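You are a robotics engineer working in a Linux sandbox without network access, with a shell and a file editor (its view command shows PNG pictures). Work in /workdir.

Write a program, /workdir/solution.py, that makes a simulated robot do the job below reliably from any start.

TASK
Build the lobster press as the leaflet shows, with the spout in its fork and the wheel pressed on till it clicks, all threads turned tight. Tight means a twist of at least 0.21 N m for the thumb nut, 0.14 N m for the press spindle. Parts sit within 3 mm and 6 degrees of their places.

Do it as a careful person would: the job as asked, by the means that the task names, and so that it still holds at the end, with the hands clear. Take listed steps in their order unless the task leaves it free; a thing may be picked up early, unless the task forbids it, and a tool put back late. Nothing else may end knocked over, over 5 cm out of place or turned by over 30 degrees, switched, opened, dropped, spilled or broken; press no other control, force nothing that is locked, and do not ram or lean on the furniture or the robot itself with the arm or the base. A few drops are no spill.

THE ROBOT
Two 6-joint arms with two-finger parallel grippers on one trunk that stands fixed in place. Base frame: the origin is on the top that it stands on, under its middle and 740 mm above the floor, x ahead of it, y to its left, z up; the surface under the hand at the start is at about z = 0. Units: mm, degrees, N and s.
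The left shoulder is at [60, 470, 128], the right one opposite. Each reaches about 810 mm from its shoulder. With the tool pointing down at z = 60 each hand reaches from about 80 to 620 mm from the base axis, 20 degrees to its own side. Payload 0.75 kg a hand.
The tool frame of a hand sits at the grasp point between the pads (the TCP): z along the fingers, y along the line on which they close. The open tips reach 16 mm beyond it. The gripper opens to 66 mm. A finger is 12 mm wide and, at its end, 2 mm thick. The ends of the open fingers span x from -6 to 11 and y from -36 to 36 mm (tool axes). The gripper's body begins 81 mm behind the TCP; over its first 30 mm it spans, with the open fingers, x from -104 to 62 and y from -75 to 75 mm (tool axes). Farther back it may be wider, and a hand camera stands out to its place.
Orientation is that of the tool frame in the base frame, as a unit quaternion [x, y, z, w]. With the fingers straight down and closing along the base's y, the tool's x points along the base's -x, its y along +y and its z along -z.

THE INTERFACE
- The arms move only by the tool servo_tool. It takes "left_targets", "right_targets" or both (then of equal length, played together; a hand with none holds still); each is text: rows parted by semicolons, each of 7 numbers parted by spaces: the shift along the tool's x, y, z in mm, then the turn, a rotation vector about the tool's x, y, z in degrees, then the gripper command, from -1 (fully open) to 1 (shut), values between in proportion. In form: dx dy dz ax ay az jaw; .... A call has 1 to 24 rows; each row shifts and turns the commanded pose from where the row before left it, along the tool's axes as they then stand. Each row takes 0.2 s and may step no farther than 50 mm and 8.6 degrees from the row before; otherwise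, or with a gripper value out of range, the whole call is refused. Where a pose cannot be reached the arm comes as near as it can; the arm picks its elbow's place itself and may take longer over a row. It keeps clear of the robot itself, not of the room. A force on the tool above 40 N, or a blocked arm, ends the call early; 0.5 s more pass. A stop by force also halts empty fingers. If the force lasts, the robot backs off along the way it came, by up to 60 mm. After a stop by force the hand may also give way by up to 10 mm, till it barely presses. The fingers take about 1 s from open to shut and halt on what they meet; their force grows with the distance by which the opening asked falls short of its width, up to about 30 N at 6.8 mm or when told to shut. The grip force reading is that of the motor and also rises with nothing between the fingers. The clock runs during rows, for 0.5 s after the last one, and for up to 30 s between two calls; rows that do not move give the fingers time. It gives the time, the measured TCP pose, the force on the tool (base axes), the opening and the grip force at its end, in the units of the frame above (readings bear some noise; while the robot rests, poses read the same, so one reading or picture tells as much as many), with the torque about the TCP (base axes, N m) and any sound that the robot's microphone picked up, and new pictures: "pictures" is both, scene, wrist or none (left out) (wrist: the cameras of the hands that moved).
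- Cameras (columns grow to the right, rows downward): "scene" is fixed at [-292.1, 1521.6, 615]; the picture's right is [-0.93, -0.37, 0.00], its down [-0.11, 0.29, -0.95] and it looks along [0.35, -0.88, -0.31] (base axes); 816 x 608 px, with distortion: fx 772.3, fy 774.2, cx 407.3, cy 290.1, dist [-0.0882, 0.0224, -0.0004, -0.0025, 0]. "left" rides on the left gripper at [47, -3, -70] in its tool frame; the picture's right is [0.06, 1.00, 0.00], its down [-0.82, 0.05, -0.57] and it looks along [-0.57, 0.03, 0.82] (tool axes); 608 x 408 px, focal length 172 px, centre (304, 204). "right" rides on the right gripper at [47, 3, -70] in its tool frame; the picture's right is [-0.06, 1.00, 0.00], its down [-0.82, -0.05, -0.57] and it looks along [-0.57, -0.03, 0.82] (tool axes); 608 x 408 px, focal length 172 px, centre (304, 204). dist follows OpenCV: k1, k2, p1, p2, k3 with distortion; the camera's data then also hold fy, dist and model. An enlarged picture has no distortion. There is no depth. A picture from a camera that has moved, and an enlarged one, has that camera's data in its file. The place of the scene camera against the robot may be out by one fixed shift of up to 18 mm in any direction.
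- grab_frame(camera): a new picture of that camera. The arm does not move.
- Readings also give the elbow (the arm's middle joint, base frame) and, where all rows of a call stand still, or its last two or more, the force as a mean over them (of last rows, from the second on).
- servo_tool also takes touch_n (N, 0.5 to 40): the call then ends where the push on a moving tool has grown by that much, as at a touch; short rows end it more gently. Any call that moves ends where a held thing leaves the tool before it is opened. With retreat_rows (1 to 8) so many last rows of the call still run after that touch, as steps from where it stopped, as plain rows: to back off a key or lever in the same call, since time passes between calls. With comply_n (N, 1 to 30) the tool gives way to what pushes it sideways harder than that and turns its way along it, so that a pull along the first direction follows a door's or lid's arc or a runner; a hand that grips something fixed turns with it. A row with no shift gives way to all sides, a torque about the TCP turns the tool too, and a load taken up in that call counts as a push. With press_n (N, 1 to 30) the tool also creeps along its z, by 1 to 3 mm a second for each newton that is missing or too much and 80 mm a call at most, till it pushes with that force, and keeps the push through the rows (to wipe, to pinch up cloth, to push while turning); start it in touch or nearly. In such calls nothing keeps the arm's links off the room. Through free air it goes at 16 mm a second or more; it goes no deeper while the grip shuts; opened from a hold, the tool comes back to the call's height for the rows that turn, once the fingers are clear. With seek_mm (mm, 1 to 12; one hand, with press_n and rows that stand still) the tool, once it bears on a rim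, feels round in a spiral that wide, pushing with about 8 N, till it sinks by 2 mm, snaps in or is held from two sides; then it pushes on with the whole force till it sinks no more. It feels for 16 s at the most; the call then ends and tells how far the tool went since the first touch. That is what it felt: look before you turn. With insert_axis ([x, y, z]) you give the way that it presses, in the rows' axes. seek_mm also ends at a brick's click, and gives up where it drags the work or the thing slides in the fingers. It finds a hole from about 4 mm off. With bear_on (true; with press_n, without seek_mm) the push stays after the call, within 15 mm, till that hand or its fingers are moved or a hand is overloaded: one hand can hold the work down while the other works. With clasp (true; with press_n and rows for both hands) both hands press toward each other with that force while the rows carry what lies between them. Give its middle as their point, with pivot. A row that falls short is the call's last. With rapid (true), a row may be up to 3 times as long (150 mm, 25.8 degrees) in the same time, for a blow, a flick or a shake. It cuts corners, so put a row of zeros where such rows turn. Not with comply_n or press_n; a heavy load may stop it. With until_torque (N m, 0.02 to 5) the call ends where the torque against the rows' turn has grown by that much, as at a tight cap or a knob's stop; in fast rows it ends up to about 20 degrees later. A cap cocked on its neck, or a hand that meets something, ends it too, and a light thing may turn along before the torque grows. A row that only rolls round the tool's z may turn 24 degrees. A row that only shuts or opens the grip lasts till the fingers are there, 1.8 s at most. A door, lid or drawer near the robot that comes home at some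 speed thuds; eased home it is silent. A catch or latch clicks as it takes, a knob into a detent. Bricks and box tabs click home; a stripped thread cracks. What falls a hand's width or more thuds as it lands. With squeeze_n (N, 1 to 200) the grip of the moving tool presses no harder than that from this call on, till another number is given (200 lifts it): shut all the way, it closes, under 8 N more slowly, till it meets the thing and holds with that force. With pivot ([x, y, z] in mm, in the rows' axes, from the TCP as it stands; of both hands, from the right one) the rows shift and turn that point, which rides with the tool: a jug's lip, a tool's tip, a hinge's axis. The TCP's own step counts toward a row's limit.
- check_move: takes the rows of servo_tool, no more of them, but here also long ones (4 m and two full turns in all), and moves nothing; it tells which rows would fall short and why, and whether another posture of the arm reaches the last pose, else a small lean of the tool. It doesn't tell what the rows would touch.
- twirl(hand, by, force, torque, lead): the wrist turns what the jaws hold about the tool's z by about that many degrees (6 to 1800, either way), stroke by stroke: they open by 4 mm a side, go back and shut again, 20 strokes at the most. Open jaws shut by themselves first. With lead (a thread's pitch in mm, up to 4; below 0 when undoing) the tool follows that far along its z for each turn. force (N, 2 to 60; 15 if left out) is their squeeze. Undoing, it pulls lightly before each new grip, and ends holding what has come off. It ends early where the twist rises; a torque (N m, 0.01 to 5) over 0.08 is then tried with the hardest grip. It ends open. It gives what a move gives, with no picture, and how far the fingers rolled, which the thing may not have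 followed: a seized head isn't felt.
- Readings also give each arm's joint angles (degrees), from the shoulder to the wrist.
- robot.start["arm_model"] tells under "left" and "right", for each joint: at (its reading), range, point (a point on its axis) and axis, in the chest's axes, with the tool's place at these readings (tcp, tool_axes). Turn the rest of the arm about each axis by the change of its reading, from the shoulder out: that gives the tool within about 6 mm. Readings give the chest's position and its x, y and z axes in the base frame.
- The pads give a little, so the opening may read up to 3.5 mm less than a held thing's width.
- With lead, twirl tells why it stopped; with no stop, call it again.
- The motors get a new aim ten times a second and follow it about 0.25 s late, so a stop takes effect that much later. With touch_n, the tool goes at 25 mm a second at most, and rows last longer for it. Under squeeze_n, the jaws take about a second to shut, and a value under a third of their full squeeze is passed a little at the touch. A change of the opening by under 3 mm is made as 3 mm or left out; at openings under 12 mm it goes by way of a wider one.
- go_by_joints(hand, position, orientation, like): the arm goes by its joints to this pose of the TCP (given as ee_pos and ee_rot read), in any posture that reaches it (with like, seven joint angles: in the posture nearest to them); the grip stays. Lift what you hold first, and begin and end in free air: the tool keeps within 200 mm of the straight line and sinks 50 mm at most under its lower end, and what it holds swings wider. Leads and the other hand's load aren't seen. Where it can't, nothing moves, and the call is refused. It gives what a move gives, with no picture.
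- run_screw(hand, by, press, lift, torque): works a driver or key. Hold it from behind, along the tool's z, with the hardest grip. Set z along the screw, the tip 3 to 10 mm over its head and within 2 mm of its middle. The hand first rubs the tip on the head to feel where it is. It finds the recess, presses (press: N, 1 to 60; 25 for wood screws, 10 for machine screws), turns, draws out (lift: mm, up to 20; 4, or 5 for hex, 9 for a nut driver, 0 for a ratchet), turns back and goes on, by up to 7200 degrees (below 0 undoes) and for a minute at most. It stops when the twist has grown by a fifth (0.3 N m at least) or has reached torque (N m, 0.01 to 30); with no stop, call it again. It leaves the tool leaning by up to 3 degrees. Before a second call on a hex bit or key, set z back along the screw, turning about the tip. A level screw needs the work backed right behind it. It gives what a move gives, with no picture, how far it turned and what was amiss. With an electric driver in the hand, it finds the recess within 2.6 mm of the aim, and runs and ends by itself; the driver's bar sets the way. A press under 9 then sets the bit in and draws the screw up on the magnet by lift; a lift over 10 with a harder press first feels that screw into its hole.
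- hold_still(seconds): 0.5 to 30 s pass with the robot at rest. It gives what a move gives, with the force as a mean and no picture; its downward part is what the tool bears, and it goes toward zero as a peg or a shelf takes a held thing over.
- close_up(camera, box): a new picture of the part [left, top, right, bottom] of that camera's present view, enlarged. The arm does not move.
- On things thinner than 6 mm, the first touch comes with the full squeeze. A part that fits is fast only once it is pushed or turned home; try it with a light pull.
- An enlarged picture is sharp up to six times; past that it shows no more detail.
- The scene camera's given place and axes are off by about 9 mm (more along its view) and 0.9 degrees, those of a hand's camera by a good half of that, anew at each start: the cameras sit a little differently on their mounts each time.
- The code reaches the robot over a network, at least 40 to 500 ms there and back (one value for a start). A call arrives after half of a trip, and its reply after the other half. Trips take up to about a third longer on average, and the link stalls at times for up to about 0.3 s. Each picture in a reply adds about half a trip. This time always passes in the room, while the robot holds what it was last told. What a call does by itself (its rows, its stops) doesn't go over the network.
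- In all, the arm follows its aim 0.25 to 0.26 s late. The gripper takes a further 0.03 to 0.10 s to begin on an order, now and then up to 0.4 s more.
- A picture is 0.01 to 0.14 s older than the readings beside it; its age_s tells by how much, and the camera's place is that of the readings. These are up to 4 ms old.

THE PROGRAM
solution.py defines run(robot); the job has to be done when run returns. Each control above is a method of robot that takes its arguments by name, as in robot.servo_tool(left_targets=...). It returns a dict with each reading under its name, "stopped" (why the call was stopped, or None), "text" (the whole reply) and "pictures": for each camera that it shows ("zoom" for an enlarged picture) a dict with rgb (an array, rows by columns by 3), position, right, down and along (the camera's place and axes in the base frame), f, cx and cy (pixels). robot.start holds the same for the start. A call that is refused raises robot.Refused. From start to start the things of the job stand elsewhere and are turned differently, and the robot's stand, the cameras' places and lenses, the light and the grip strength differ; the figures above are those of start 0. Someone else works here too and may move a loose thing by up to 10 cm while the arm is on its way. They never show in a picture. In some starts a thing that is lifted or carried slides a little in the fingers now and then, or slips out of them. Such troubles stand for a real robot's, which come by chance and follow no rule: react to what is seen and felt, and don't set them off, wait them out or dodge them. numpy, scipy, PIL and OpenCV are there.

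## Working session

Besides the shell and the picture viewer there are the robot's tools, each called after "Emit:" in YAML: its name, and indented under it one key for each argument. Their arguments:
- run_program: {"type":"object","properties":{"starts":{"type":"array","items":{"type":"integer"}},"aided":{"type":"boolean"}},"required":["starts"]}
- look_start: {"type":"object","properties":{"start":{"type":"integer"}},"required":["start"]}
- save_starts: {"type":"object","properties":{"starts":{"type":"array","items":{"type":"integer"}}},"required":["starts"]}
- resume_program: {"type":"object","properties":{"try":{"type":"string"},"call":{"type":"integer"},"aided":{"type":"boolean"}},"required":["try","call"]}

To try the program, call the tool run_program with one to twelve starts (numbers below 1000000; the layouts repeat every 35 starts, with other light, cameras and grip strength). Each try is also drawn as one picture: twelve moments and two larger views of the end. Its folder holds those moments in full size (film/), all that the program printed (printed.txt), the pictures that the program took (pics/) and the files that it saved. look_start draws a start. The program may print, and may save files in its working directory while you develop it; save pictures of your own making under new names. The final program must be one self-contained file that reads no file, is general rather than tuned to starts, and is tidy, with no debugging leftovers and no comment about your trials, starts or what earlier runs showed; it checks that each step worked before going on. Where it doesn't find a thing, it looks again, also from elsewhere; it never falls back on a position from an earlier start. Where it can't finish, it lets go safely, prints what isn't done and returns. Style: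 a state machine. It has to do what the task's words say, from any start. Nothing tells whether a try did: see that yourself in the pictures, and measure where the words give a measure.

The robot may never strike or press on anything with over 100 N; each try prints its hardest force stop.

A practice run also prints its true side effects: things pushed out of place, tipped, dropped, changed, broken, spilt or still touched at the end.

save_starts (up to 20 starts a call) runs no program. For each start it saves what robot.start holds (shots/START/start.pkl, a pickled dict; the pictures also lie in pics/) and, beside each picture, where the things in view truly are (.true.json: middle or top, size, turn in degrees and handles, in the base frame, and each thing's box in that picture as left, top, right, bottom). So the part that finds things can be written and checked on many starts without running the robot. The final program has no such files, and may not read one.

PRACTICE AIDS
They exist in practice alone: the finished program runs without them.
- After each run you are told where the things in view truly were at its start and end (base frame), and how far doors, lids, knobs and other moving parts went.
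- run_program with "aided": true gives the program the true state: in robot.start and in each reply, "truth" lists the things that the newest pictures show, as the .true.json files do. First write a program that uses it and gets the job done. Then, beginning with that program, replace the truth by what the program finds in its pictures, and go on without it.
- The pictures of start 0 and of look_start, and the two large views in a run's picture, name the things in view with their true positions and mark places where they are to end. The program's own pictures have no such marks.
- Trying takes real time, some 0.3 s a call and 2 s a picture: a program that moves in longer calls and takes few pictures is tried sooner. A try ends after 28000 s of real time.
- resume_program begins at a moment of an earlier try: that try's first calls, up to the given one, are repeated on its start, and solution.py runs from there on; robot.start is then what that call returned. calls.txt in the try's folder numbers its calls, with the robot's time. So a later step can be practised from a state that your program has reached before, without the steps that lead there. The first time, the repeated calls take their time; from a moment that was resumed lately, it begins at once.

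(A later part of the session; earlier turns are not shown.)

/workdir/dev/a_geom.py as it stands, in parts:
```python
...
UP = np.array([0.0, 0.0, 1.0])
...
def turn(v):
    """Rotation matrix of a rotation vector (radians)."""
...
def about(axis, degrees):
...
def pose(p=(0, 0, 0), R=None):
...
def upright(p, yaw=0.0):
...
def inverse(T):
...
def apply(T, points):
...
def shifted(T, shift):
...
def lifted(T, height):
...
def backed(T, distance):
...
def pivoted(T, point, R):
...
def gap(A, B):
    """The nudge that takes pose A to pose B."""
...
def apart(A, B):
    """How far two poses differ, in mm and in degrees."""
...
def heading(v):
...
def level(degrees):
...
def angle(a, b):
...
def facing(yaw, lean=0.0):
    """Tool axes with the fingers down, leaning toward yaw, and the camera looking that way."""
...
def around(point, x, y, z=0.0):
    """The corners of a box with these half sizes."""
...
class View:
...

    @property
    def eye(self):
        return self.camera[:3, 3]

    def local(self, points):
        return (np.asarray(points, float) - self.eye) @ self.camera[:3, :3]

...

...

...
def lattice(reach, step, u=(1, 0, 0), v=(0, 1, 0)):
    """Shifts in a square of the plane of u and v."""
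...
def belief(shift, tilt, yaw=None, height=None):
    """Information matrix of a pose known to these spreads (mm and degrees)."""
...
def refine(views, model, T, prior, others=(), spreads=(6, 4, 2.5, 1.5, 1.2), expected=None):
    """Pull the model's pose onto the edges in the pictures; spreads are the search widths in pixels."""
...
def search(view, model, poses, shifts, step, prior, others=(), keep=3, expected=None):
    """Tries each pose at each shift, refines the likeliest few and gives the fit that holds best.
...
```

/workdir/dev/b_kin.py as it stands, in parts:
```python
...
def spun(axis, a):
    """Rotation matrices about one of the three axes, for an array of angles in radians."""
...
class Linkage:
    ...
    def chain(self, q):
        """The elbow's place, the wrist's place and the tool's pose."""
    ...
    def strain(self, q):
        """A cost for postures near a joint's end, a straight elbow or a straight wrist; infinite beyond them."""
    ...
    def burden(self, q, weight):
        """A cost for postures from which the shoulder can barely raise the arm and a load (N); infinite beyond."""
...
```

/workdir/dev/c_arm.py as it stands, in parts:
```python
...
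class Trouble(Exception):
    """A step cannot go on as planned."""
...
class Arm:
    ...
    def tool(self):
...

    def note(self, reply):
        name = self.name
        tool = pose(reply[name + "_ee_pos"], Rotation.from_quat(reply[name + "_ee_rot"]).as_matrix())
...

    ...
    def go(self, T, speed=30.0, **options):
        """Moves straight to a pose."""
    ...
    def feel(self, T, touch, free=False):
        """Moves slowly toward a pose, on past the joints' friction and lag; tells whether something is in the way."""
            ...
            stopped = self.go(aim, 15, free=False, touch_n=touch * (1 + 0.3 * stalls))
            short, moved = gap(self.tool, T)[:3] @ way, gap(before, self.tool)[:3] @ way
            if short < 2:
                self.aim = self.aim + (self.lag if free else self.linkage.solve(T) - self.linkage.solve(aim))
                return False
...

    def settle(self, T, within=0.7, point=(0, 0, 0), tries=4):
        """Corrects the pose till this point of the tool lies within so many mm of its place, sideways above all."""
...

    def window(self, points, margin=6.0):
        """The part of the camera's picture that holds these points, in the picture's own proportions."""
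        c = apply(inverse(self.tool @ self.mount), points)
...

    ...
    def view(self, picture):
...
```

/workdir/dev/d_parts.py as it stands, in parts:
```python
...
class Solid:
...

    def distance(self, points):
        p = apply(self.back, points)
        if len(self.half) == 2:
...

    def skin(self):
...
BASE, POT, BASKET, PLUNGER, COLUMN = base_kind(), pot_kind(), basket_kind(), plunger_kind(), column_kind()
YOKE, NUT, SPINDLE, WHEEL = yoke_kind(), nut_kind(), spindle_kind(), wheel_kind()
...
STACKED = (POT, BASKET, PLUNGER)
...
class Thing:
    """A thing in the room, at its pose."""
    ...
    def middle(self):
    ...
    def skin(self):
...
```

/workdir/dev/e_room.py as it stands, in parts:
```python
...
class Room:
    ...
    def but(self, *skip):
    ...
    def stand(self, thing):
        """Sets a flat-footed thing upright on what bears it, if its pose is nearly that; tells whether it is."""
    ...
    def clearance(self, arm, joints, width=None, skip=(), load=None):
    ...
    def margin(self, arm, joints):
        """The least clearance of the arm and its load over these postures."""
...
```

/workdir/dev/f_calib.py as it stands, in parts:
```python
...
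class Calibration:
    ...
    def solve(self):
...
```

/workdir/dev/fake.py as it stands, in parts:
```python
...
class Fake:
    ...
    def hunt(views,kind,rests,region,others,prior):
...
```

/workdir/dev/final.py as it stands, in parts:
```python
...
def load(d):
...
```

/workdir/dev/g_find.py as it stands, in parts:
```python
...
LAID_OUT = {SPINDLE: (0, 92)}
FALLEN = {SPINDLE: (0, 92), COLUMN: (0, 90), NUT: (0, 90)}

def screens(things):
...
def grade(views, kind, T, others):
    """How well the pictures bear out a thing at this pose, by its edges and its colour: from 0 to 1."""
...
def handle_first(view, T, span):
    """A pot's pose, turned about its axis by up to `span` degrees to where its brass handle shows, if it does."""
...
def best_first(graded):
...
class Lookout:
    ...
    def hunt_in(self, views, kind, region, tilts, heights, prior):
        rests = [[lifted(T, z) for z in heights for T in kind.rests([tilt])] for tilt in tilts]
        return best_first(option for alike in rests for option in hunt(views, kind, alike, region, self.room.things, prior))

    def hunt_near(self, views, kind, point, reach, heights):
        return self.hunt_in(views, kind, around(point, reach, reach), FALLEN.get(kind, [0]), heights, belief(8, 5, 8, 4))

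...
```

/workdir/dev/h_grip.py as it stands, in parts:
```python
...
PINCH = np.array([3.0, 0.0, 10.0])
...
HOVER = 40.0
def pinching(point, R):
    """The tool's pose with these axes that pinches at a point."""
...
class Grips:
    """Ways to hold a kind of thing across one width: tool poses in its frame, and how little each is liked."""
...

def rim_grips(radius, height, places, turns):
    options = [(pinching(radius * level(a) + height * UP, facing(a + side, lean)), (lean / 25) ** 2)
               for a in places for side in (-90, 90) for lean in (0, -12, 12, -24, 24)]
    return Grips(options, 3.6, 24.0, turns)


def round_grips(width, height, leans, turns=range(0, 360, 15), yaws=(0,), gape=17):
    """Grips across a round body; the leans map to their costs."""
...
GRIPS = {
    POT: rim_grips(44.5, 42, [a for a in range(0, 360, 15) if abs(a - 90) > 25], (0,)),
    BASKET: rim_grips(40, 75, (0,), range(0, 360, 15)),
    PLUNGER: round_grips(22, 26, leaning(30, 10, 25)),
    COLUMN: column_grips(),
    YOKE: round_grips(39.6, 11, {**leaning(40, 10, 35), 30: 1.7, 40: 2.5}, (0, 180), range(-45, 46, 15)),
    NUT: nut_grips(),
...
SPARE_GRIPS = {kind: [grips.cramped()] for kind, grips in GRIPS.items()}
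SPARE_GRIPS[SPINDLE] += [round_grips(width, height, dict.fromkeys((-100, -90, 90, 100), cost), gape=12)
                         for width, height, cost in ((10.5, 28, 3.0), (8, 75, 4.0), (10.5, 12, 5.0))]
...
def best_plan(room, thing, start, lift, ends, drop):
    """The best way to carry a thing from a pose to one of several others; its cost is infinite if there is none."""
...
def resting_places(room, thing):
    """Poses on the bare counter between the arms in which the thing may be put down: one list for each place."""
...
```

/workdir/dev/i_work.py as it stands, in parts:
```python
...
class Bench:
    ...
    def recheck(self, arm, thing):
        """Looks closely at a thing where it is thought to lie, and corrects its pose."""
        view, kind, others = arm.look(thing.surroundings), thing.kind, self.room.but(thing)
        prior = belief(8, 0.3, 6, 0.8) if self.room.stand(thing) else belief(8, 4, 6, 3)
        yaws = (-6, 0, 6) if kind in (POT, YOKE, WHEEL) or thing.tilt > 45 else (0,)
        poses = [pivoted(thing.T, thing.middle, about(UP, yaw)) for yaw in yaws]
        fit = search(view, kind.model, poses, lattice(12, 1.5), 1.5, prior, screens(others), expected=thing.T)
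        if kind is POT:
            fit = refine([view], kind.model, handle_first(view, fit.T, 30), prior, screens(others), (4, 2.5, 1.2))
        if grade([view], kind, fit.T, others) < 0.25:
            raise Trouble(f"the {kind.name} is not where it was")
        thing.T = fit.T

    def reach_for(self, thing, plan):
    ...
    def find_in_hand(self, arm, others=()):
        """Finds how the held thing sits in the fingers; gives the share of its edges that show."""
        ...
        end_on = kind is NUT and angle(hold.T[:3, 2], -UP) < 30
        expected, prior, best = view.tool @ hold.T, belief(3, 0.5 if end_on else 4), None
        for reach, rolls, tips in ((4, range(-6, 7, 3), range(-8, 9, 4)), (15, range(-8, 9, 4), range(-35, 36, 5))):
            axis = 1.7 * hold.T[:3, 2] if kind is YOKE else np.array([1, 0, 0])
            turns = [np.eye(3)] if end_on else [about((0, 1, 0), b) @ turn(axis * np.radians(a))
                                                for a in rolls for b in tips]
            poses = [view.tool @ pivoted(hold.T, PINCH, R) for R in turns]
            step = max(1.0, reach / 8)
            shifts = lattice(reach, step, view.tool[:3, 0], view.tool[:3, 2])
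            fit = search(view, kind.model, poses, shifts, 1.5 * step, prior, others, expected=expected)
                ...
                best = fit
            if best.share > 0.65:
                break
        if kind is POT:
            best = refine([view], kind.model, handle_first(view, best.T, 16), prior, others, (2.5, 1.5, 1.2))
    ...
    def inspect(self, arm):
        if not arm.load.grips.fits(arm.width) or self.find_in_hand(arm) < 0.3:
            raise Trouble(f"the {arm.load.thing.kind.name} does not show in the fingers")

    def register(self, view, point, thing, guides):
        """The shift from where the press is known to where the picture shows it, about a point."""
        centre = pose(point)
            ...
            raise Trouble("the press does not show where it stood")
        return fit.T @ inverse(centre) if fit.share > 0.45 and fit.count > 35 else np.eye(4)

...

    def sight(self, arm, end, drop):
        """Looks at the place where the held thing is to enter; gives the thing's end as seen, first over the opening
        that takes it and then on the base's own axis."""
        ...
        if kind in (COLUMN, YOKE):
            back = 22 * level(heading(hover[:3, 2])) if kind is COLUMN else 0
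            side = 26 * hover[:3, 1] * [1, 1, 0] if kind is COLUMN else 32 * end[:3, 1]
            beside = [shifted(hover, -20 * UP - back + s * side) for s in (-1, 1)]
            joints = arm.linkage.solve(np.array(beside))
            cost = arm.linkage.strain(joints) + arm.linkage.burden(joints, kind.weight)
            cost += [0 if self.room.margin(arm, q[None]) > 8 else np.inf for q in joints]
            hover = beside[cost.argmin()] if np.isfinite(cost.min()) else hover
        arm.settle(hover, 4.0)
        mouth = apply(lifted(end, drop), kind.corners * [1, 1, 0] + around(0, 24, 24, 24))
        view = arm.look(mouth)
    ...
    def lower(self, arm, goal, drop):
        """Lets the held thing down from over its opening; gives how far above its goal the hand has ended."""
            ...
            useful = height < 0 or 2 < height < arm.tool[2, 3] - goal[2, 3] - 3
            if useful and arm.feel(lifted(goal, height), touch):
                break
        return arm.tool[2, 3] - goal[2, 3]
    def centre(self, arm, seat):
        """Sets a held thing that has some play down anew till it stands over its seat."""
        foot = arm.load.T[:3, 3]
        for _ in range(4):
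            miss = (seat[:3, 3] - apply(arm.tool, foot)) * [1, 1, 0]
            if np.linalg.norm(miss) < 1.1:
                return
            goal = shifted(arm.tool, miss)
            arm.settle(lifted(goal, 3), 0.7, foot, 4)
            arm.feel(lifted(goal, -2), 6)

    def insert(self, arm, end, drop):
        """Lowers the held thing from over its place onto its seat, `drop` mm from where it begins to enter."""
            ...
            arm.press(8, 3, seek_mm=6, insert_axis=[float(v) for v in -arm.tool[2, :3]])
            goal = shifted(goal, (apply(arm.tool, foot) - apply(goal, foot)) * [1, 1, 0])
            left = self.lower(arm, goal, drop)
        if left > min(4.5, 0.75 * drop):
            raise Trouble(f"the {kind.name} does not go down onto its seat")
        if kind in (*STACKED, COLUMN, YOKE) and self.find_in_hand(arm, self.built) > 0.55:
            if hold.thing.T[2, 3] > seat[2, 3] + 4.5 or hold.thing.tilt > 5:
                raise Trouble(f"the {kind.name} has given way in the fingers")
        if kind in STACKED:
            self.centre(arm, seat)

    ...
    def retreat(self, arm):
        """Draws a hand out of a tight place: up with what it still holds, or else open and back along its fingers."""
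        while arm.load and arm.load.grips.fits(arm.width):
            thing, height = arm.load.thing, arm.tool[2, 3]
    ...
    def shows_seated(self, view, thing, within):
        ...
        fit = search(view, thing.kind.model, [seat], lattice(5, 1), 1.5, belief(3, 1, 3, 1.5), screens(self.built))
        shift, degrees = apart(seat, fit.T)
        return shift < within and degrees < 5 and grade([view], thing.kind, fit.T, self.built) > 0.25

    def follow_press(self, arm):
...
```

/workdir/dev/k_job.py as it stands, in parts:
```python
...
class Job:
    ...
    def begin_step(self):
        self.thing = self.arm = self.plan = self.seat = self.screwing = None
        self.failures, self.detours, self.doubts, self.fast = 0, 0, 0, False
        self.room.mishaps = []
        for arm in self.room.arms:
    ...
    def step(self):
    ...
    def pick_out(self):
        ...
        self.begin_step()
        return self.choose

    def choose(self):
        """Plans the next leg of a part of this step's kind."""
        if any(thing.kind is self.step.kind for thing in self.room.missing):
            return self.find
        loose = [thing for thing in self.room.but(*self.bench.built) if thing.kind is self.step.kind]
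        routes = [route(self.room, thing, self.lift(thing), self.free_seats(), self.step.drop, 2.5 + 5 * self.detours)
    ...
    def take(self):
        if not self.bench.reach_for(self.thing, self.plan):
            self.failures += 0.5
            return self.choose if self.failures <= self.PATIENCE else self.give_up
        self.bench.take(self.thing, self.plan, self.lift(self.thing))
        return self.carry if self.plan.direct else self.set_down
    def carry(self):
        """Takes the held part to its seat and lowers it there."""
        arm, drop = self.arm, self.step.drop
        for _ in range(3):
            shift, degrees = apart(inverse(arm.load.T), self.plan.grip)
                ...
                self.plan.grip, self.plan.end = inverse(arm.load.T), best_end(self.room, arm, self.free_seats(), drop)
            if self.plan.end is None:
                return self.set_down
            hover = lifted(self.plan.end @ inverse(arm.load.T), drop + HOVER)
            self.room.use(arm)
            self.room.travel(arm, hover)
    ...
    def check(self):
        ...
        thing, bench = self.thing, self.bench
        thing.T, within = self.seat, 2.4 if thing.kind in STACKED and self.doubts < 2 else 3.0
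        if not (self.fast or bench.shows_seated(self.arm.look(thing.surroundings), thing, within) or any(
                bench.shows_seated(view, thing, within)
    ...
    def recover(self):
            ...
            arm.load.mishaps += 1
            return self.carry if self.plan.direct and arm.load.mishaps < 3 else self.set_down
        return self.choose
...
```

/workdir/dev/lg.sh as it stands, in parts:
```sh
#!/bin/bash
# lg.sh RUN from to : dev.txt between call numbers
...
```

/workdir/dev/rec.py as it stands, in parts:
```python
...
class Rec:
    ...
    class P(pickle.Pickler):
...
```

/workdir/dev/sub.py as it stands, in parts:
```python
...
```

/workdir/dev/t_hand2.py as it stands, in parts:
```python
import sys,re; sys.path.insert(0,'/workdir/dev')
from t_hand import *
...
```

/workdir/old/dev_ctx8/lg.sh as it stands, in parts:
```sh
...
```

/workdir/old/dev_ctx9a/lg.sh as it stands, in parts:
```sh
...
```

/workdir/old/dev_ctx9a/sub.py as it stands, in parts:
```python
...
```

```bash
cd /workdir; python3 - <<'E'
import sys; sys.path.insert(0,'dev')
from sub import sub
# feel: stray limit
sub('c_arm','''            short, moved = gap(self.tool, T)[:3] @ way, gap(before, self.tool)[:3] @ way
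            if short < 2:
''','''            miss, moved = gap(self.tool, T)[:3], gap(before, self.tool)[:3] @ way
            short = miss @ way
            if stopped and np.linalg.norm(miss - short * way) > 8:
                break
            if short < 2:
''')
sub('c_arm','''    def note(self, reply):
''','''    @property
    def holding(self):
        return self.load is not None and self.width > 0.8

    def note(self, reply):
''')
sub('c_arm','''    def window(self, points, margin=6.0):
''','''    def sees(self, T, point):
        """Tells whether the camera has this point well within its picture when the tool is at a pose."""
        c = apply(inverse(T @ self.mount), point)
        return bool((self.lens["f"] * np.abs(c[:2]) < 0.95 * c[2] * np.array([self.lens["cx"], self.lens["cy"]])).all())

    def window(self, points, margin=6.0):
''')
# recheck with tips
sub('i_work','''        prior = belief(8, 0.3, 6, 0.8) if self.room.stand(thing) else belief(8, 4, 6, 3)
''','''        loose = belief(8, 4, 6, 3)
        prior = belief(8, 0.3, 6, 0.8) if self.room.stand(thing) else loose
''')
sub('i_work','''expected=thing.T)
        if kind is POT:
            fit = refine([view], kind.model, handle_first(view, fit.T, 30)''','''expected=thing.T)
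        if kind in (*STACKED, YOKE, WHEEL) and fit.share < 0.8:
            tips = [thing.T] + [thing.tipped(a, tip) for a in range(0, 360, 45) for tip in (7, 14, 21)]
            other = search(view, kind.model, tips, lattice(14, 2), 2, loose, screens(others), keep=6)
            fit, prior = (other, loose) if other.clarity > fit.clarity + 0.06 else (fit, prior)
        if kind is POT:
            fit = refine([view], kind.model, handle_first(view, fit.T, 30)''')
sub('d_parts','''    def distance(self, points):
        local = apply(inverse(self.T), points)''','''    def tipped(self, direction, degrees):
        """Its pose when tipped about a level axis, with its lowest point as high as now."""
        T = pivoted(self.T, self.middle, about(level(direction), degrees))
        return lifted(T, self.skin[:, 2].min() - apply(T, self.kind.skin)[:, 2].min())

    def distance(self, points):
        local = apply(inverse(self.T), points)''')
# slides
sub('i_work','''        expected, prior, best = view.tool @ hold.T, belief(3, 0.5 if end_on else 4), None
        for reach, rolls, tips in ((4, range(-6, 7, 3), range(-8, 9, 4)), (15, range(-8, 9, 4), range(-35, 36, 5))):
            axis = 1.7 * hold.T[:3, 2] if kind is YOKE else np.array([1, 0, 0])
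            turns = [np.eye(3)] if end_on else [about((0, 1, 0), b) @ turn(axis * np.radians(a))
                                                for a in rolls for b in tips]
            poses = [view.tool @ pivoted(hold.T, PINCH, R) for R in turns]
''','''        expected, prior, best = view.tool @ hold.T, belief(3, 0.5 if end_on else 4), None
        axis = 1.7 * hold.T[:3, 2] if kind is YOKE else np.array([1, 0, 0])
        for reach, roll, tip, slide in ((4, 3, 8, 0), (15, 4, 35, 0), (15, 4, 35, 27)):
            turns = [about((0, 1, 0), b) @ turn(axis * np.radians(a * roll))
                     for a in range(-2, 3) for b in np.linspace(-tip, tip, 2 * round(tip / 5) + 1)]
            held = shifted(hold.T, -slide * view.tool[2, :3] * [1, 0, 1])
            poses = [view.tool @ pivoted(held, PINCH, R) for R in ([np.eye(3)] if end_on else turns)]
''')
sub('i_work','''            if best.share > 0.65:
                break
''','''            if best.share > 0.65 or (reach > 4 and kind is not COLUMN):
                break
''')
sub('i_work','if not arm.load.grips.fits(arm.width) or self.find_in_hand(arm) < 0.3:','if not arm.holding or self.find_in_hand(arm) < (0.3 if arm.load.grips.fits(arm.width) else 0.5):')
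sub('i_work','while arm.load and arm.load.grips.fits(arm.width):','while arm.holding:')
sub('i_work','if fit.share > 0.45 and fit.count > 35 else','if fit.share > 0.45 and fit.share * fit.count > 15 else')
# sight
sub('i_work','''            back = 22 * level(heading(hover[:3, 2])) if kind is COLUMN else 0
            side = 26 * hover[:3, 1] * [1, 1, 0] if kind is COLUMN else 32 * end[:3, 1]
            beside = [shifted(hover, -20 * UP - back + s * side) for s in (-1, 1)]
            joints = arm.linkage.solve(np.array(beside))
            cost = arm.linkage.strain(joints) + arm.linkage.burden(joints, kind.weight)
            cost += [0 if self.room.margin(arm, q[None]) > 8 else np.inf for q in joints]
            hover = beside[cost.argmin()] if np.isfinite(cost.min()) else hover
        arm.settle(hover, 4.0)
''','''            hover = self.aside(arm, hover, lifted(end, drop - 25))
        arm.settle(hover, 4.0)
''')
sub('i_work','''    def sight(self, arm, end, drop):
''','''    def aside(self, arm, hover, rod):
        """A pose near the one over the rods from which the held column or yoke does not hide them."""
        kind = arm.load.thing.kind
        if kind is COLUMN:
            ahead, side = level(heading(hover[:3, 2])), 26 * hover[:3, 1] * [1, 1, 0]
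            shifts = [s * side - back * ahead for back in (22, 45, 70) for s in (-1, 1)]
        else:
            shifts = [s * 32 * rod[:3, 1] for s in (-1, 1)]
        poses = np.array([shifted(hover, shift - 20 * UP) for shift in shifts])
        joints = arm.linkage.solve(poses)
        cost = arm.linkage.strain(joints) + arm.linkage.burden(joints, kind.weight)
        cost += np.linalg.norm(shifts, axis=1) / 20 + [6 * (not arm.sees(T, rod[:3, 3])) for T in poses]
        cost += [0 if self.room.margin(arm, q[None]) > 8 else np.inf for q in joints]
        return poses[cost.argmin()] if np.isfinite(cost.min()) else hover

    def sight(self, arm, end, drop):
''')
sub('i_work','''            if useful and arm.feel(lifted(goal, height), touch):
''','''            if useful and (arm.feel(lifted(goal, height), touch) or arm.tool[2, 3] > goal[2, 3] + height + 4):
''')
sub('i_work','''        """Sets a held thing that has some play down anew till it stands over its seat."""
        foot = arm.load.T[:3, 3]
        for _ in range(4):
            miss = (seat[:3, 3] - apply(arm.tool, foot)) * [1, 1, 0]
            if np.linalg.norm(miss) < 1.1:
                return
            goal = shifted(arm.tool, miss)
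            arm.settle(lifted(goal, 3), 0.7, foot, 4)
            arm.feel(lifted(goal, -2), 6)
''','''        """Eases a held thing that has some play off its seat, and brings it over the middle."""
        foot = arm.load.T[:3, 3]
        miss = (seat[:3, 3] - apply(arm.tool, foot)) * [1, 1, 0]
        arm.settle(shifted(arm.tool, miss + 2 * UP), 0.6, foot, 7)
''')
sub('i_work','''            goal = shifted(goal, (apply(arm.tool, foot) - apply(goal, foot)) * [1, 1, 0])
            left = self.lower(arm, goal, drop)
        if left > min(4.5, 0.75 * drop):
            raise Trouble(f"the {kind.name} does not go down onto its seat")
        if kind in (*STACKED, COLUMN, YOKE) and self.find_in_hand(arm, self.built) > 0.55:
            if hold.thing.T[2, 3] > seat[2, 3] + 4.5 or hold.thing.tilt > 5:
                raise Trouble(f"the {kind.name} has given way in the fingers")
        if kind in STACKED:
''','''            found = (apply(arm.tool, foot) - apply(goal, foot)) * [1, 1, 0]
            if np.linalg.norm(found) > 9:
                raise Trouble(f"the {kind.name} has slid off its place")
            left = self.lower(arm, shifted(goal, found), drop)
        unsure = kind in (*STACKED, COLUMN, YOKE) or (kind is not NUT and left > 4.5)
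        if unsure and self.find_in_hand(arm, self.built) > 0.55:
            left = hold.thing.T[2, 3] - seat[2, 3] if hold.thing.tilt < 5 else np.inf
        if left > min(4.5, 0.75 * drop):
            raise Trouble(f"the {kind.name} does not go down onto its seat")
        if kind in STACKED:
''')
sub('i_work','''        self.find_in_hand(arm)
        goal = end @ inverse(arm.load.T)
        arm.go(lifted(goal, 12))
        arm.settle(lifted(goal, 12), 3.0)
''','''        seen = self.find_in_hand(arm) > 0.5
        goal = end @ inverse(arm.load.T)
        arm.go(lifted(goal, 12 if seen else HOVER))
        arm.settle(lifted(goal, 12 if seen else HOVER), 3.0)
''')
sub('i_work','''        shift, degrees = apart(seat, fit.T)
        return shift < within and degrees < 5 and grade([view], thing.kind, fit.T, self.built) > 0.25
''','''        miss = gap(seat, fit.T)
        near = np.hypot(*miss[:2]) < within and abs(miss[2]) < 4.5 and apart(seat, fit.T)[1] < 5
        return near and grade([view], thing.kind, fit.T, self.built) > 0.25
''')
sub('k_job','''        thing.T, within = self.seat, 2.4 if thing.kind in STACKED and self.doubts < 2 else 3.0
''','''        thing.T, within = self.seat, min(1.9 + 0.3 * self.doubts, 2.8) if thing.kind in STACKED else 4.5
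''')
sub('g_find','FALLEN = {SPINDLE: (0, 92), COLUMN: (0, 90), NUT: (0, 90)}','''FALLEN = {POT: (0, 13, 90), BASKET: (0, 13, 90), PLUNGER: (0, 13, 125), COLUMN: (0, 90), YOKE: (0,), NUT: (0, 90),
          SPINDLE: (0, 92), WHEEL: (0, 19)}''')
sub('g_find','''        return best_first(option for alike in rests for option in hunt(views, kind, alike, region, self.room.things, prior))
''','''        return best_first(sum((hunt(views, kind, alike, region, self.room.things, prior) for alike in rests), []))
''')
sub('g_find','around(point, reach, reach), FALLEN.get(kind, [0]), heights','around(point, reach, reach), FALLEN[kind], heights')
sub('h_grip','''def rim_grips(radius, height, places, turns):
    options = [(pinching(radius * level(a) + height * UP, facing(a + side, lean)), (lean / 25) ** 2)
               for a in places for side in (-90, 90) for lean in (0, -12, 12, -24, 24)]
    return Grips(options, 3.6, 24.0, turns)
''','''def rim_grips(radius, height, leans, places, turns):
    options = [(pinching(radius * level(a) + height * UP, facing(a + side, lean)), (lean / 25) ** 2)
               for a in places for side in (-90, 90) for lean in leans]
    return Grips(options, 3.6, 24.0, turns)


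def pot_grips(height, leans):
    return rim_grips(44.5, height, leans, [a for a in range(0, 360, 15) if abs(a - 90) > 25], (0,))


def basket_grips(height, leans):
    return rim_grips(40, height, leans, (0,), range(0, 360, 15))
''')
sub('h_grip','''    POT: rim_grips(44.5, 42, [a for a in range(0, 360, 15) if abs(a - 90) > 25], (0,)),
    BASKET: rim_grips(40, 75, (0,), range(0, 360, 15)),
''','''    POT: pot_grips(42, range(-24, 25, 12)),
    BASKET: basket_grips(75, range(-24, 25, 12)),
''')
sub('h_grip','''SPARE_GRIPS[SPINDLE] +=''','''SPARE_GRIPS[POT].append(pot_grips(50, (-52, -40, 40, 52)))
SPARE_GRIPS[BASKET].append(basket_grips(74, (-52, -40, 40, 52)))
SPARE_GRIPS[PLUNGER].append(round_grips(22, 33, dict.fromkeys((-75, -60, -45, 45, 60, 75), 4.0)))
SPARE_GRIPS[SPINDLE] +=''')
E
cat > dev/t_recheck.py <<'E'
"""replays the rechecks of a run with the present code"""
import sys,re; sys.path.insert(0,'/workdir/dev')
from t_hand import *
for r in runs(sys.argv[1]):
    log=readlog(r); out=[]; F=[f for f in fits(r) if f['name']=='recheck']; cnt=0; prev=None
    for f in F:
        n=f['n']; kind=KN[f['kind']]
        if kind not in (*STACKED,YOKE,WHEEL) or (prev and prev['n']==n): continue
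        t0=max(l[2].get('time',0) for l in log[:n]); T=[float(x.split('_')[-1][:-4]) for x in glob.glob(f'/workdir/runs/{r}/state_*.pkl')]
        j=load_state(r,max(t for t in T if t<t0)); th=min((x for x in j.room.but(*j.bench.built) if x.kind is kind),key=lambda x:apart(x.T,f['T'])[0],default=None)
        if th is None: continue
        if prev and prev['kind']==f['kind'] and n-prev['n']<3: th.T=last
        v=view_of(log,f); t=true(log,n,kind,f['T']); a=Rb(); a.look=lambda p:v; old=Thing(kind,f['T']); prev=f; cnt+=1
        try: j.bench.recheck(a,th)
        except Trouble as e: out.append(f'{n} {e}')
        last=th.T
        if apart(th.T,f['T'])[0]>1.2 or abs(th.tilt-t['tilt'])>2.2: out.append(f"{n}{kind.name[:3]} t{t['tilt']}:{old.tilt:.0f}>{th.tilt:.0f} e{(t['centre']-old.middle).round().astype(int).tolist()}>{(t['centre']-th.middle).round().astype(int).tolist()}".replace(', ',','))
    print(r,cnt,' | '.join(out),flush=True)
E
(timeout 550 python3 dev/t_recheck.py 037 > /tmp/a.txt 2>&1 &) ; timeout 550 python3 dev/t_hand2.py 037 2>&1 | cut -c1-420; sleep 5; cat /tmp/a.txt | cut -c1-520
```

```text
037_start2 28 73pot sh0.77>0.81 t1:1>1 e[1,-4,1]>[1,-4,3]
037_start4 28 233col sh0.71>0.72 t1:6>6 e[2,5,-1]>[2,5,-1] | 581spi sh0.61>0.66 t90:90>89 e[1,2,2]>[1,3,2]
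037_start7 76 
037_start9 26 251col sh0.45>0.91 t1:1>2 e[-1,3,-25]>[-1,1,0] | 253col sh0.57>0.96 t2:12>4 e[-4,-2,-18]>[-4,1,-1]
037_start10 26 
037_start12 24 
037_start13 26 167col sh0.96>0.95 t1:2>1 e[-3,-2,0]>[-3,-1,0] | 198col sh0.72>0.70 t1:5>3 e[-4,-1,-6]>[-4,-1,-4]
037_start20 29 
037_start22 24 
037_start26 25 
037_start2 7 
037_start4 9 
037_start7 39 131bas t12:0>10 e[0,3,7]>[-4,0,3] | 150bas t11:0>5 e[3,4,6]>[0,1,3] | 165bas t11:0>10 e[1,3,7]>[-3,-1,3] | 181bas t11:0>11 e[0,4,7]>[-3,0,4] | 350yok t0:2>2 e[-2,0,1]>[-2,0,1] | 369yok t0:2>2 e[-2,-1,1]>[-2,-1,1] | 387yok t0:2>2 e[-2,0,1]>[-2,0,1] | 405yok t0:2>2 e[-2,0,1]>[-2,0,1] | 441yok t0:2>2 e[-2,0,1]>[-2,0,1] | 462yok t0:3>3 e[-2,0,1]>[-2,0,1] | 517yok t0:3>3 e[-1,0,1]>[-1,0,1] | 575yok t0:2>2 e[-2,-1,1]>[-2,-1,1] | 598yok t0:2>2 e[-2,0,1]>[-2,0,1] | 618yok t0:2>2 e[-2,-1,1]>[-2,-1,1] | 636yok 
037_start9 5 
037_start10 6 138plu t0:0>1 e[1,0,0]>[2,0,-4]
037_start12 6 
037_start13 6 
037_start20 6 52pot t0:0>1 e[16,-7,3]>[16,-7,4]
037_start22 5 
037_start26 8 227yok t8:3>8 e[1,-2,-1]>[0,-3,-1] | 229yok t8:6>8 e[1,-2,-2]>[0,-3,-1]
```

```bash
cd /workdir; dev/lg.sh 037_start7 345 425 125 | grep -v "^FASTEN\|^CHOOSE\|^CHECK"; grep -c "^TAKE yoke" runs/037_start7/dev.txt; dev/lg.sh 037_start4 222 262 125 | grep "hand\|lower\|route\|regis"; dev/lg.sh 037_start13 190 215 125 | grep "hand\|lower\|route\|regis"; python3 - <<'E'
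import cv2,numpy as np
F=['037_start4/fit/233f','037_start13/fit/198f','037_start7/fit/350r','037_start7/fit/357f']
import glob,os
ims=[cv2.imread(f'/workdir/runs/{f}.jpg') for f in F]; ims=[i for i in ims if i is not None]
while len(ims)<4: ims.append(ims[0]*0)
cv2.imwrite('/workdir/v/a.png',np.vstack([np.hstack(ims[:2]),np.hstack(ims[2:])]))
E
```

```text
 route 2.3 right open 56.6 direct lean 20->20
TAKE yoke #348 t 514
 #350 recheck share 0.75/238 grade 0.74 T [-2.1 -0.4 1. ] tilt 0/2
 #358 in hand w 38.0 share 0.81/190 moved [0.4 -0.1 -1.6 2.9 -1.7 -7.8] T [-1.6 -1.2 0.2] tilt 2/3
CARRY yoke #358 t 524
SET_DOWN yoke #358 t 524
 #360 in hand w 37.6 share 0.80/192 moved [-1.5 0.0 4.5 0.2 1.3 -0.9] T [-1.3 -1.1 1.5] tilt 2/1
 route 2.2 right open 56.6 direct lean 20->20
TAKE yoke #367 t 535
 #369 recheck share 0.74/238 grade 0.75 T [-1.7 -0.8 0.7] tilt 0/2
 #376 in hand w 37.6 share 0.81/191 moved [-0.5 -0.0 -1.2 2.5 -1.8 -8.2] T [-1.3 -1.4 0.6] tilt 2/2
CARRY yoke #376 t 545
SET_DOWN yoke #376 t 545
 #378 in hand w 37.6 share 0.81/191 moved [-0.1 -0.0 0.2 0.1 0.3 0.1] T [-1.8 -0.8 1. ] tilt 2/0
 route 2.2 right open 56.6 direct lean 20->20
TAKE yoke #385 t 556
 #387 recheck share 0.81/236 grade 0.76 T [-1.9 -0.2 0.8] tilt 0/2
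 #394 in hand w 38.0 share 0.77/191 moved [-0.5 0.0 -0.9 2.5 -1.7 -8.0] T [-1.4 -1.2 0.8] tilt 2/2
CARRY yoke #394 t 566
SET_DOWN yoke #394 t 566
 #396 in hand w 38.0 share 0.78/191 moved [0.0 0.0 0.1 0.1 0.1 0.1] T [-1.6 -0.7 0.9] tilt 2/0
 route 2.1 right open 56.6 direct lean 20->20
TAKE yoke #403 t 578
 #405 recheck share 0.72/238 grade 0.74 T [-1.6 -0.2 0.9] tilt 0/2
 #412 in hand w 38.0 share 0.81/190 moved [-1.2 0.0 -1.8 2.0 -2.4 -7.3] T [-1.2 -1.2 0.1] tilt 2/2
CARRY yoke #412 t 587
SET_DOWN yoke #412 t 587
 #414 in hand w 38.0 share 0.80/190 moved [0.0 0.0 -0.1 0.0 -0.0 0.1] T [-1.9 -1.2 -0.6] tilt 2/0
 route 2.2 right open 56.6 direct lean 20->20
TAKE yoke #421 t 599
 #423 recheck share 0.73/238 grade 0.74 T [-2.2 0.4 0.7] tilt 0/2
28
 #233 in hand w 18.6 share 0.71/136 moved [-0.2 -0.2 -1.8 -0.1 5.5 0.2] T [ 1.7 5.2 -1.2] tilt 1/6
 #235 in hand w 18.6 share 0.91/136 moved [-0.4 0.0 7.6 0.0 -4.4 -0.1] T [ 0.7 2.4 -0.7] tilt 4/3
 #237 register share 1.00/38 [ 0.4 -0.9 -0.2]
 #247 lower left 0.6 [-1.9 2.7 0.6 0.7 0.5 0.0] F [-2.1 -3.2 -1.2] w 18.6
 #248 in hand w 18.6 share 0.93/134 moved [0.7 0.1 0.9 -0.0 0.1 0.0] T [2.7 1.5 1.3] tilt 0/0
 #252 register share 0.85/190 [-1.2 -1.1 0. ]
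 route 2.6 right open 37.0 via [390. 40.] lean 35->35
 #196 in hand w 20.9 share 0.70/131 moved [11.6 -1.7 12.4 0.5 -1.0 -0.5] T [-3. -0.5 -8.1] tilt 1/2
 #198 in hand w 20.9 share 0.72/127 moved [4.2 0.3 -3.3 -0.2 4.1 0.2] T [-3.7 -1.3 -6.2] tilt 1/5
 #201 register share 0.84/32 [0. 0. 0.]
 #210 lower left 168.9 [-0.1 -1.0 168.9 2.5 -0.6 -0.0] F [-2.2 -2.6 -1.6] w 20.9[ WARN:0@0.018] global loadsave.cpp:275 findDecoder imread_('/workdir/runs/037_start7/fit/357f.jpg'): can't open/read file: check file path/integrity
```

View /workdir/v/a.png

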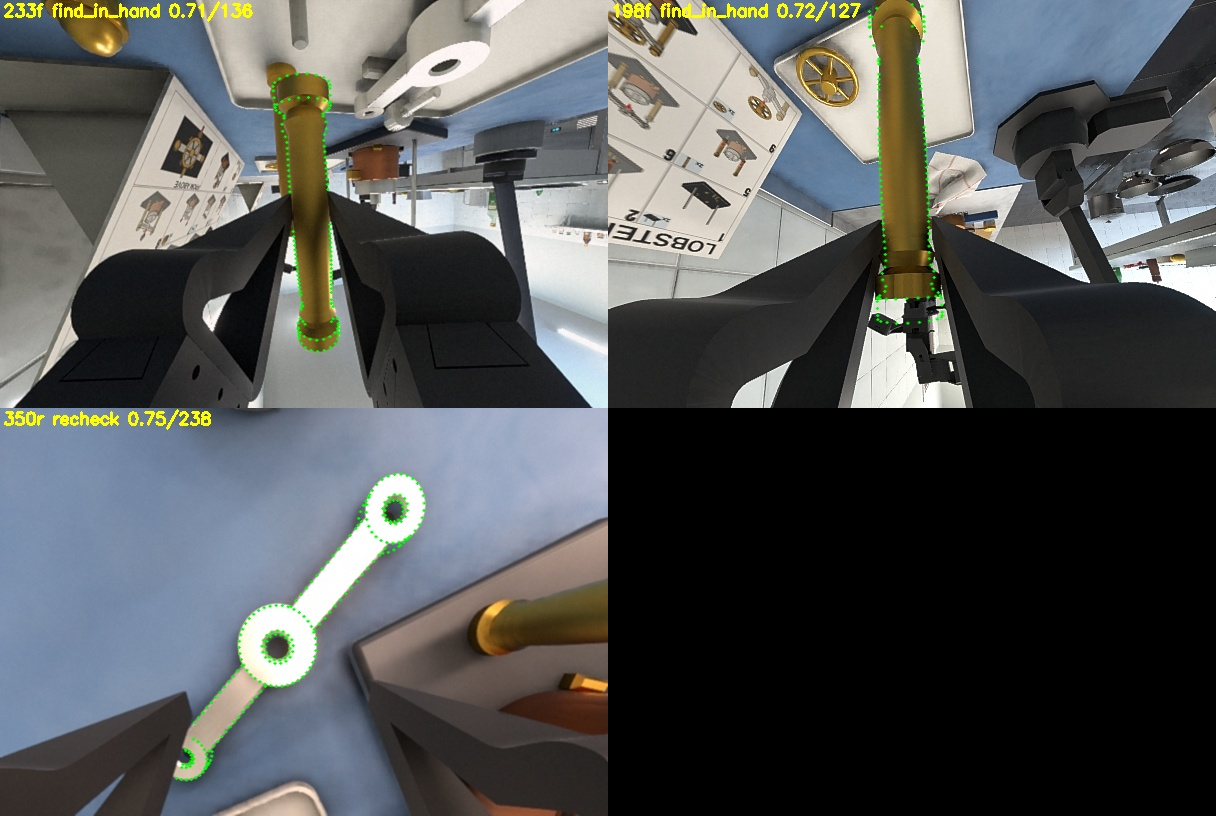

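```bash
cd /workdir; python3 - <<'E'
import sys; sys.path.insert(0,'dev')
from sub import sub
sub('i_work','''        for reach, roll, tip, slide in ((4, 3, 8, 0), (15, 4, 35, 0), (15, 4, 35, 27)):
''','''        slides = (0, 14, 28) if kind is COLUMN else (0,)
        for reach, roll, tip, slide in ((4, 3, 8, 0), *((15, 4, 35, slide) for slide in slides)):
''')
sub('i_work','if best.share > 0.65 or (reach > 4 and kind is not COLUMN):','if best.share > (0.82 if kind is COLUMN else 0.65):')
sub('i_work','''            fit, prior = (other, loose) if other.clarity > fit.clarity + 0.06 else (fit, prior)
''','''            if other.clarity > fit.clarity + 0.06 and angle(other.T[:3, 2], fit.T[:3, 2]) > 3:
                fit, prior = other, loose
''')
sub('h_grip','(0, 180), range(-45, 46, 15)),','(0, 180), range(-36, 37, 12)),')
sub('k_job','''        if any(thing.kind is self.step.kind for thing in self.room.missing):
            return self.find
''','''        self.rounds += 1
        if self.rounds > 3 * self.PATIENCE:
            return self.give_up
        if any(thing.kind is self.step.kind for thing in self.room.missing):
            return self.find
''')
sub('k_job','''        self.failures, self.detours, self.doubts, self.fast = 0, 0, 0, False
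''','''        self.failures, self.rounds, self.detours, self.doubts, self.fast = 0, 0, 0, 0, False
''')
sub('k_job','''            self.failures += 0.5
            return self.choose if self.failures <= self.PATIENCE else self.give_up
''','''            return self.choose
''')
sub('k_job','''        arm, drop = self.arm, self.step.drop
        for _ in range(3):''','''        arm, drop, planned = self.arm, self.step.drop, self.plan.end @ self.plan.grip
        for _ in range(3):''')
sub('k_job','''            if self.plan.end is None:
                return self.set_down
''','''            if self.plan.end is None:
                self.room.mishaps.append(planned)
                return self.set_down
''')
sub('k_job','return self.carry if self.plan.direct and arm.load.mishaps < 3 else self.set_down','return self.carry if self.plan.direct and self.plan.end is not None and arm.load.mishaps < 3 else self.set_down')
E
cat dev/t_plan.py | head -30;  timeout 550 python3 dev/t_hand2.py 037 column 2>&1 | cut -c1-420
```

```text
import sys,time; sys.path.insert(0,'/workdir/dev')
from util import *
from k_job import *
exec(open('/workdir/dev/truthroom.py').read())
class Rb: pass
def setup(s,upto):
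    rb=Rb(); rb.start=pickle.load(open(f'/workdir/shots/{s}/start.pkl','rb')); arms=[Arm(rb,n) for n in('left','right')]; room=Room(arms)
    for a,g in zip(arms,(1,-1)): a.read=a.linkage.solve(pose((330,g*450,280),facing(0)))
    th=true_things(s); room.things=room.but(UNSEEN)+th; B=[t for t in th if t.kind is BASE][0]; done=[]
    for st in STEPS[:upto]:
        t=[t for t in th if t.kind is st.kind and t not in done][0]; t.T=B.T@st.seats[sum(d.kind is st.kind for d in done)]; done.append(t)
    return room,B,th,done
def run(s,first=0,last=10):
    room,B,th,done=setup(s,first); out=[]; t0=time.time()
    for st in STEPS[first:last]:
        k=st.kind; seats=[B.T@x for x in st.seats if all(apart(B.T@x,d.T)[0]>9 or d.kind is not k for d in done)]; txt=''
        for leg in range(4):
            pl,t=min([(route(room,t,st.lift,seats,st.drop,2.5+5*leg),t) for t in th if t.kind is k and t not in done],key=lambda o:o[0].cost)
            if pl.arm is None: txt+=' NONE'; break
            fam='' if pl.grips is GRIPS[k] else '*'*(1+SPARE_GRIPS[k].index(pl.grips))
            txt+=f" {pl.arm.name[0]}{fam}{pl.cost:.1f}/{angle((t.T@pl.grip)[:3,2],-UP):.0f}>{angle((pl.end@pl.grip)[:3,2],-UP):.0f}"+(f'h{apply(pl.grip,PINCH)[2]:.0f}' if k is NUT else '')+('' if pl.direct else '@'); t.T=pl.end
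            if pl.direct: break
        out.append(k.name[:3]+txt); t.T=min(seats,key=lambda x:apart(x,t.T)[0]); done.append(t)
    print(s,f'{time.time()-t0:.0f}s',' |'.join(out),flush=True)
if __name__=='__main__':
    a,b=map(int,sys.argv[1].split('-'))
    for s in map(int,sys.argv[2:]): run(s,a,b)
037_start2 6 
037_start4 6 233col sh0.71>0.91 t1:6>3 e[2,5,-1]>[2,4,1]
037_start7 4 
037_start9 6 251col sh0.45>0.91 t1:1>2 e[-1,3,-25]>[-1,1,0] | 253col sh0.57>0.94 t2:12>3 e[-4,-2,-18]>[-4,0,-1]
037_start10 4 
037_start12 4 
037_start13 4 167col sh0.96>0.95 t1:2>1 e[-3,-2,0]>[-3,-1,0] | 196col sh0.70>0.96 t1:2>2 e[-3,0,-8]>[-3,0,0] | 198col sh0.72>0.96 t1:5>1 e[-4,-1,-6]>[-4,-1,1]
037_start20 9 
037_start22 6 
037_start26 4 
```

```bash
cd /workdir; (python3 dev/t_plan.py 5-6 $(seq 0 17) > /tmp/a.txt &); python3 dev/t_plan.py 5-6 $(seq 18 34) > /tmp/b.txt; sleep 20; cat /tmp/a.txt /tmp/b.txt | sed 's/ [0-9]*s yok//' | tr '\n' ';'
```

```text
0 r2.6/30>30;1 r3.4/30>30;2 r3.2/10>10@ l0.7/10>10;3 r2.2/40>40;4 r0.9/30>30;5 r3.1/0>0@ l0.4/0>0;6 r1.3/30>30;7 NONE;8 r0.8/30>30;9 r3.8/30>30;10 r3.5/10>10@ l1.0/10>10;11 r1.6/40>40;12 r6.5/30>30@ l3.5/20>20;13 r3.1/10>10@ l0.6/10>10;14 r1.7/30>30;15 r2.1/40>40;16 r1.6/40>40;17 r1.9/40>40;18 r3.1/10>10@ l0.6/10>10;19 r3.1/10>10@ l0.6/10>10;20 r1.7/40>40;21 r1.6/40>40;22 r1.8/40>40;23 r2.7/30>30;24 NONE;25 r2.4/40>40;26 r4.1/20>20@ l1.6/30>30;27 r0.7/30>30;28 r3.5/20>20@ l0.8/10>10;29 r1.3/30>30;30 r1.2/20>20;31 r1.0/20>20;32 r3.3/10>10@ l0.8/10>10;33 NONE;34 r8.1/30>30@ l5.6/30>30;
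```

```bash
cd /workdir; cat > /tmp/t.py <<'E'
import sys; sys.path.insert(0,'/workdir/dev')
from t_plan import *
for s in (7,24,33,34):
    room,B,th,done=setup(s,5); y=[t for t in th if t.kind is YOKE][0]; st=STEPS[5]; seats=[B.T@st.seats[0]]
    print(s,'base',B.T[:2,3].round(),round(heading(B.T[:3,0])),'yoke',y.middle.round(),round(heading(y.T[:3,0])))
    for poses in resting_places(room,y)[:8]:
        f=best_plan(room,y,y.T,30,poses,0); 
        sec=[best_plan(room,y,P,25,seats,27).cost for P in poses]
        print('  ',poses[0][:2,3].round(),[round(heading(P[:3,0])) for P in poses],f'first {f.cost:.1f}',f.arm and (f.arm.name,round(heading(f.end[:3,0]))),np.round(sec,1))
E
python3 /tmp/t.py; cat dev/b_kin.py | sed -n '/def strain/,$p'
```

```text
7 base [273.  43.] -179 yoke [ 373. -328.   24.] 108
   [450.  40.] [68, 112] first inf None [2.3 inf]
   [150. -60.] [112] first 0.8 ('right', 112) [inf]
24 base [240.  67.] -160 yoke [ 382. -196.   25.] 101
   [410.  20.] [23] first 2.7 ('right', -158) [inf]
   [410.  60.] [68] first inf None [0.9]
   [450.  80.] [68, 112] first inf None [1.1 0.6]
   [390. 100.] [112] first inf None [0.7]
33 base [247.  68.] 18 yoke [409. -76.  24.] -177
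   [410.   0.] [23] first 1.8 ('right', -158) [inf]
   [430.  60.] [45, 68, 90, 112] first inf None [1.5 1.1 1.1 1.5]
   [410. 100.] [112] first inf None [0.7]
   [450. 100.] [68] first inf None [0.8]
34 base [235.  63.] 28 yoke [ 368. -200.   25.] -90
   [390.   0.] [23] first 1.2 ('right', -158) [5.6]
   [430.  60.] [68, 90, 112] first inf None [1.1 0.8 0.8]
   [390. 100.] [112] first inf None [0.6]
   [430. 100.] [68, 112] first inf None [0.5 0.4]
   [150. 140.] [23] first inf None [4.6]
    def strain(self, q):
        """A cost for postures near a joint's end, a straight elbow or a straight wrist; infinite beyond them."""
        room = np.degrees(np.minimum(q - self.limits[:, 0], self.limits[:, 1] - q))
        room[..., 2] = np.minimum(room[..., 2], 2.0 * (np.degrees(q[..., 2] - self.bend) - 8))
        room[..., 3] = np.minimum(room[..., 3], 125 - np.degrees(np.abs(q[..., 3])))
        room[..., 4] = np.minimum(room[..., 4], np.degrees(q[..., 4]) - 8)
        cost = (np.maximum(1 - room / [12, 20, 50, 50, 25, 25], 0) ** 2).sum(-1)
        return np.where(room.min(-1) < 4, np.inf, cost)

    def burden(self, q, weight):
        """A cost for postures from which the shoulder can barely raise the arm and a load (N); infinite beyond."""
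        elbow, wrist, tool = self.chain(q)
        out = spun(2, q[..., 0])[..., 0] / 1000
        levers = [((p - self.shoulder) * out).sum(-1) for p in (elbow, wrist, tool[..., :3, 3])]
        torque = 9.6 * levers[0] + 8.25 * levers[1] + (3.8 + weight) * levers[2]
        return np.where(torque > 11.4, np.inf, np.maximum((torque - 10.5) / 0.5, 0) ** 2)
```

```bash
cd /workdir; cat > /tmp/t.py <<'E'
import sys; sys.path.insert(0,'/workdir/dev')
from t_plan import *
def torque(L,q,w):
    elbow, wrist, tool = L.chain(q); out = spun(2, q[..., 0])[..., 0] / 1000
    levers = [((p - L.shoulder) * out).sum(-1) for p in (elbow, wrist, tool[..., :3, 3])]
    return 9.6 * levers[0] + 8.25 * levers[1] + (3.8 + w) * levers[2]
for s in (7,24,33,34):
    room,B,th,done=setup(s,5); y=[t for t in th if t.kind is YOKE][0]; seat=B.T@STEPS[5].seats[0]; arm=room.arms[1]; print(s)
    for yaw in (36,45):
      o=[]
      for lean in (20,30,40,50,-20,-30,-40):
        best=None
        for tn in (0,180):
          for sg in (1,-1):
            T=seat@upright((0,0,0),tn)@pinching(11*UP,facing(sg*yaw,lean)); q=arm.linkage.solve(np.array([T,backed(T,35),backed(T,70),lifted(T,67)]))
            st=arm.linkage.strain(q).max(); tq=torque(arm.linkage,q[[0,3]],4.5).max(); g=room.clearance(arm,q[:3],56.6,(y,*room.arms)).min()
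            if np.isfinite(st) and (best is None or tq<best[1]): best=(st,tq,g)
        o.append(f'{lean}: '+('-' if best is None else 's%.1f t%.2f g%.0f'%best))
      print('  ',yaw,' | '.join(o))
E
python3 /tmp/t.py
```

```text
7
   36 20: - | 30: - | 40: - | 50: s0.2 t11.33 g2 | -20: - | -30: - | -40: -
   45 20: s0.3 t10.59 g31 | 30: s0.6 t11.25 g21 | 40: s0.1 t10.98 g12 | 50: s0.0 t10.81 g4 | -20: s0.4 t10.44 g31 | -30: s0.4 t11.19 g21 | -40: s0.0 t10.94 g12
24
   36 20: - | 30: - | 40: - | 50: - | -20: - | -30: - | -40: -
   45 20: s0.4 t10.81 g31 | 30: - | 40: - | 50: - | -20: - | -30: - | -40: -
33
   36 20: - | 30: - | 40: - | 50: - | -20: - | -30: - | -40: -
   45 20: s0.4 t10.91 g31 | 30: - | 40: - | 50: - | -20: - | -30: - | -40: -
34
   36 20: - | 30: - | 40: - | 50: - | -20: - | -30: - | -40: -
   45 20: s0.3 t10.64 g31 | 30: s0.3 t9.96 g21 | 40: s0.3 t9.47 g12 | 50: s0.6 t9.08 g4 | -20: - | -30: - | -40: -
```

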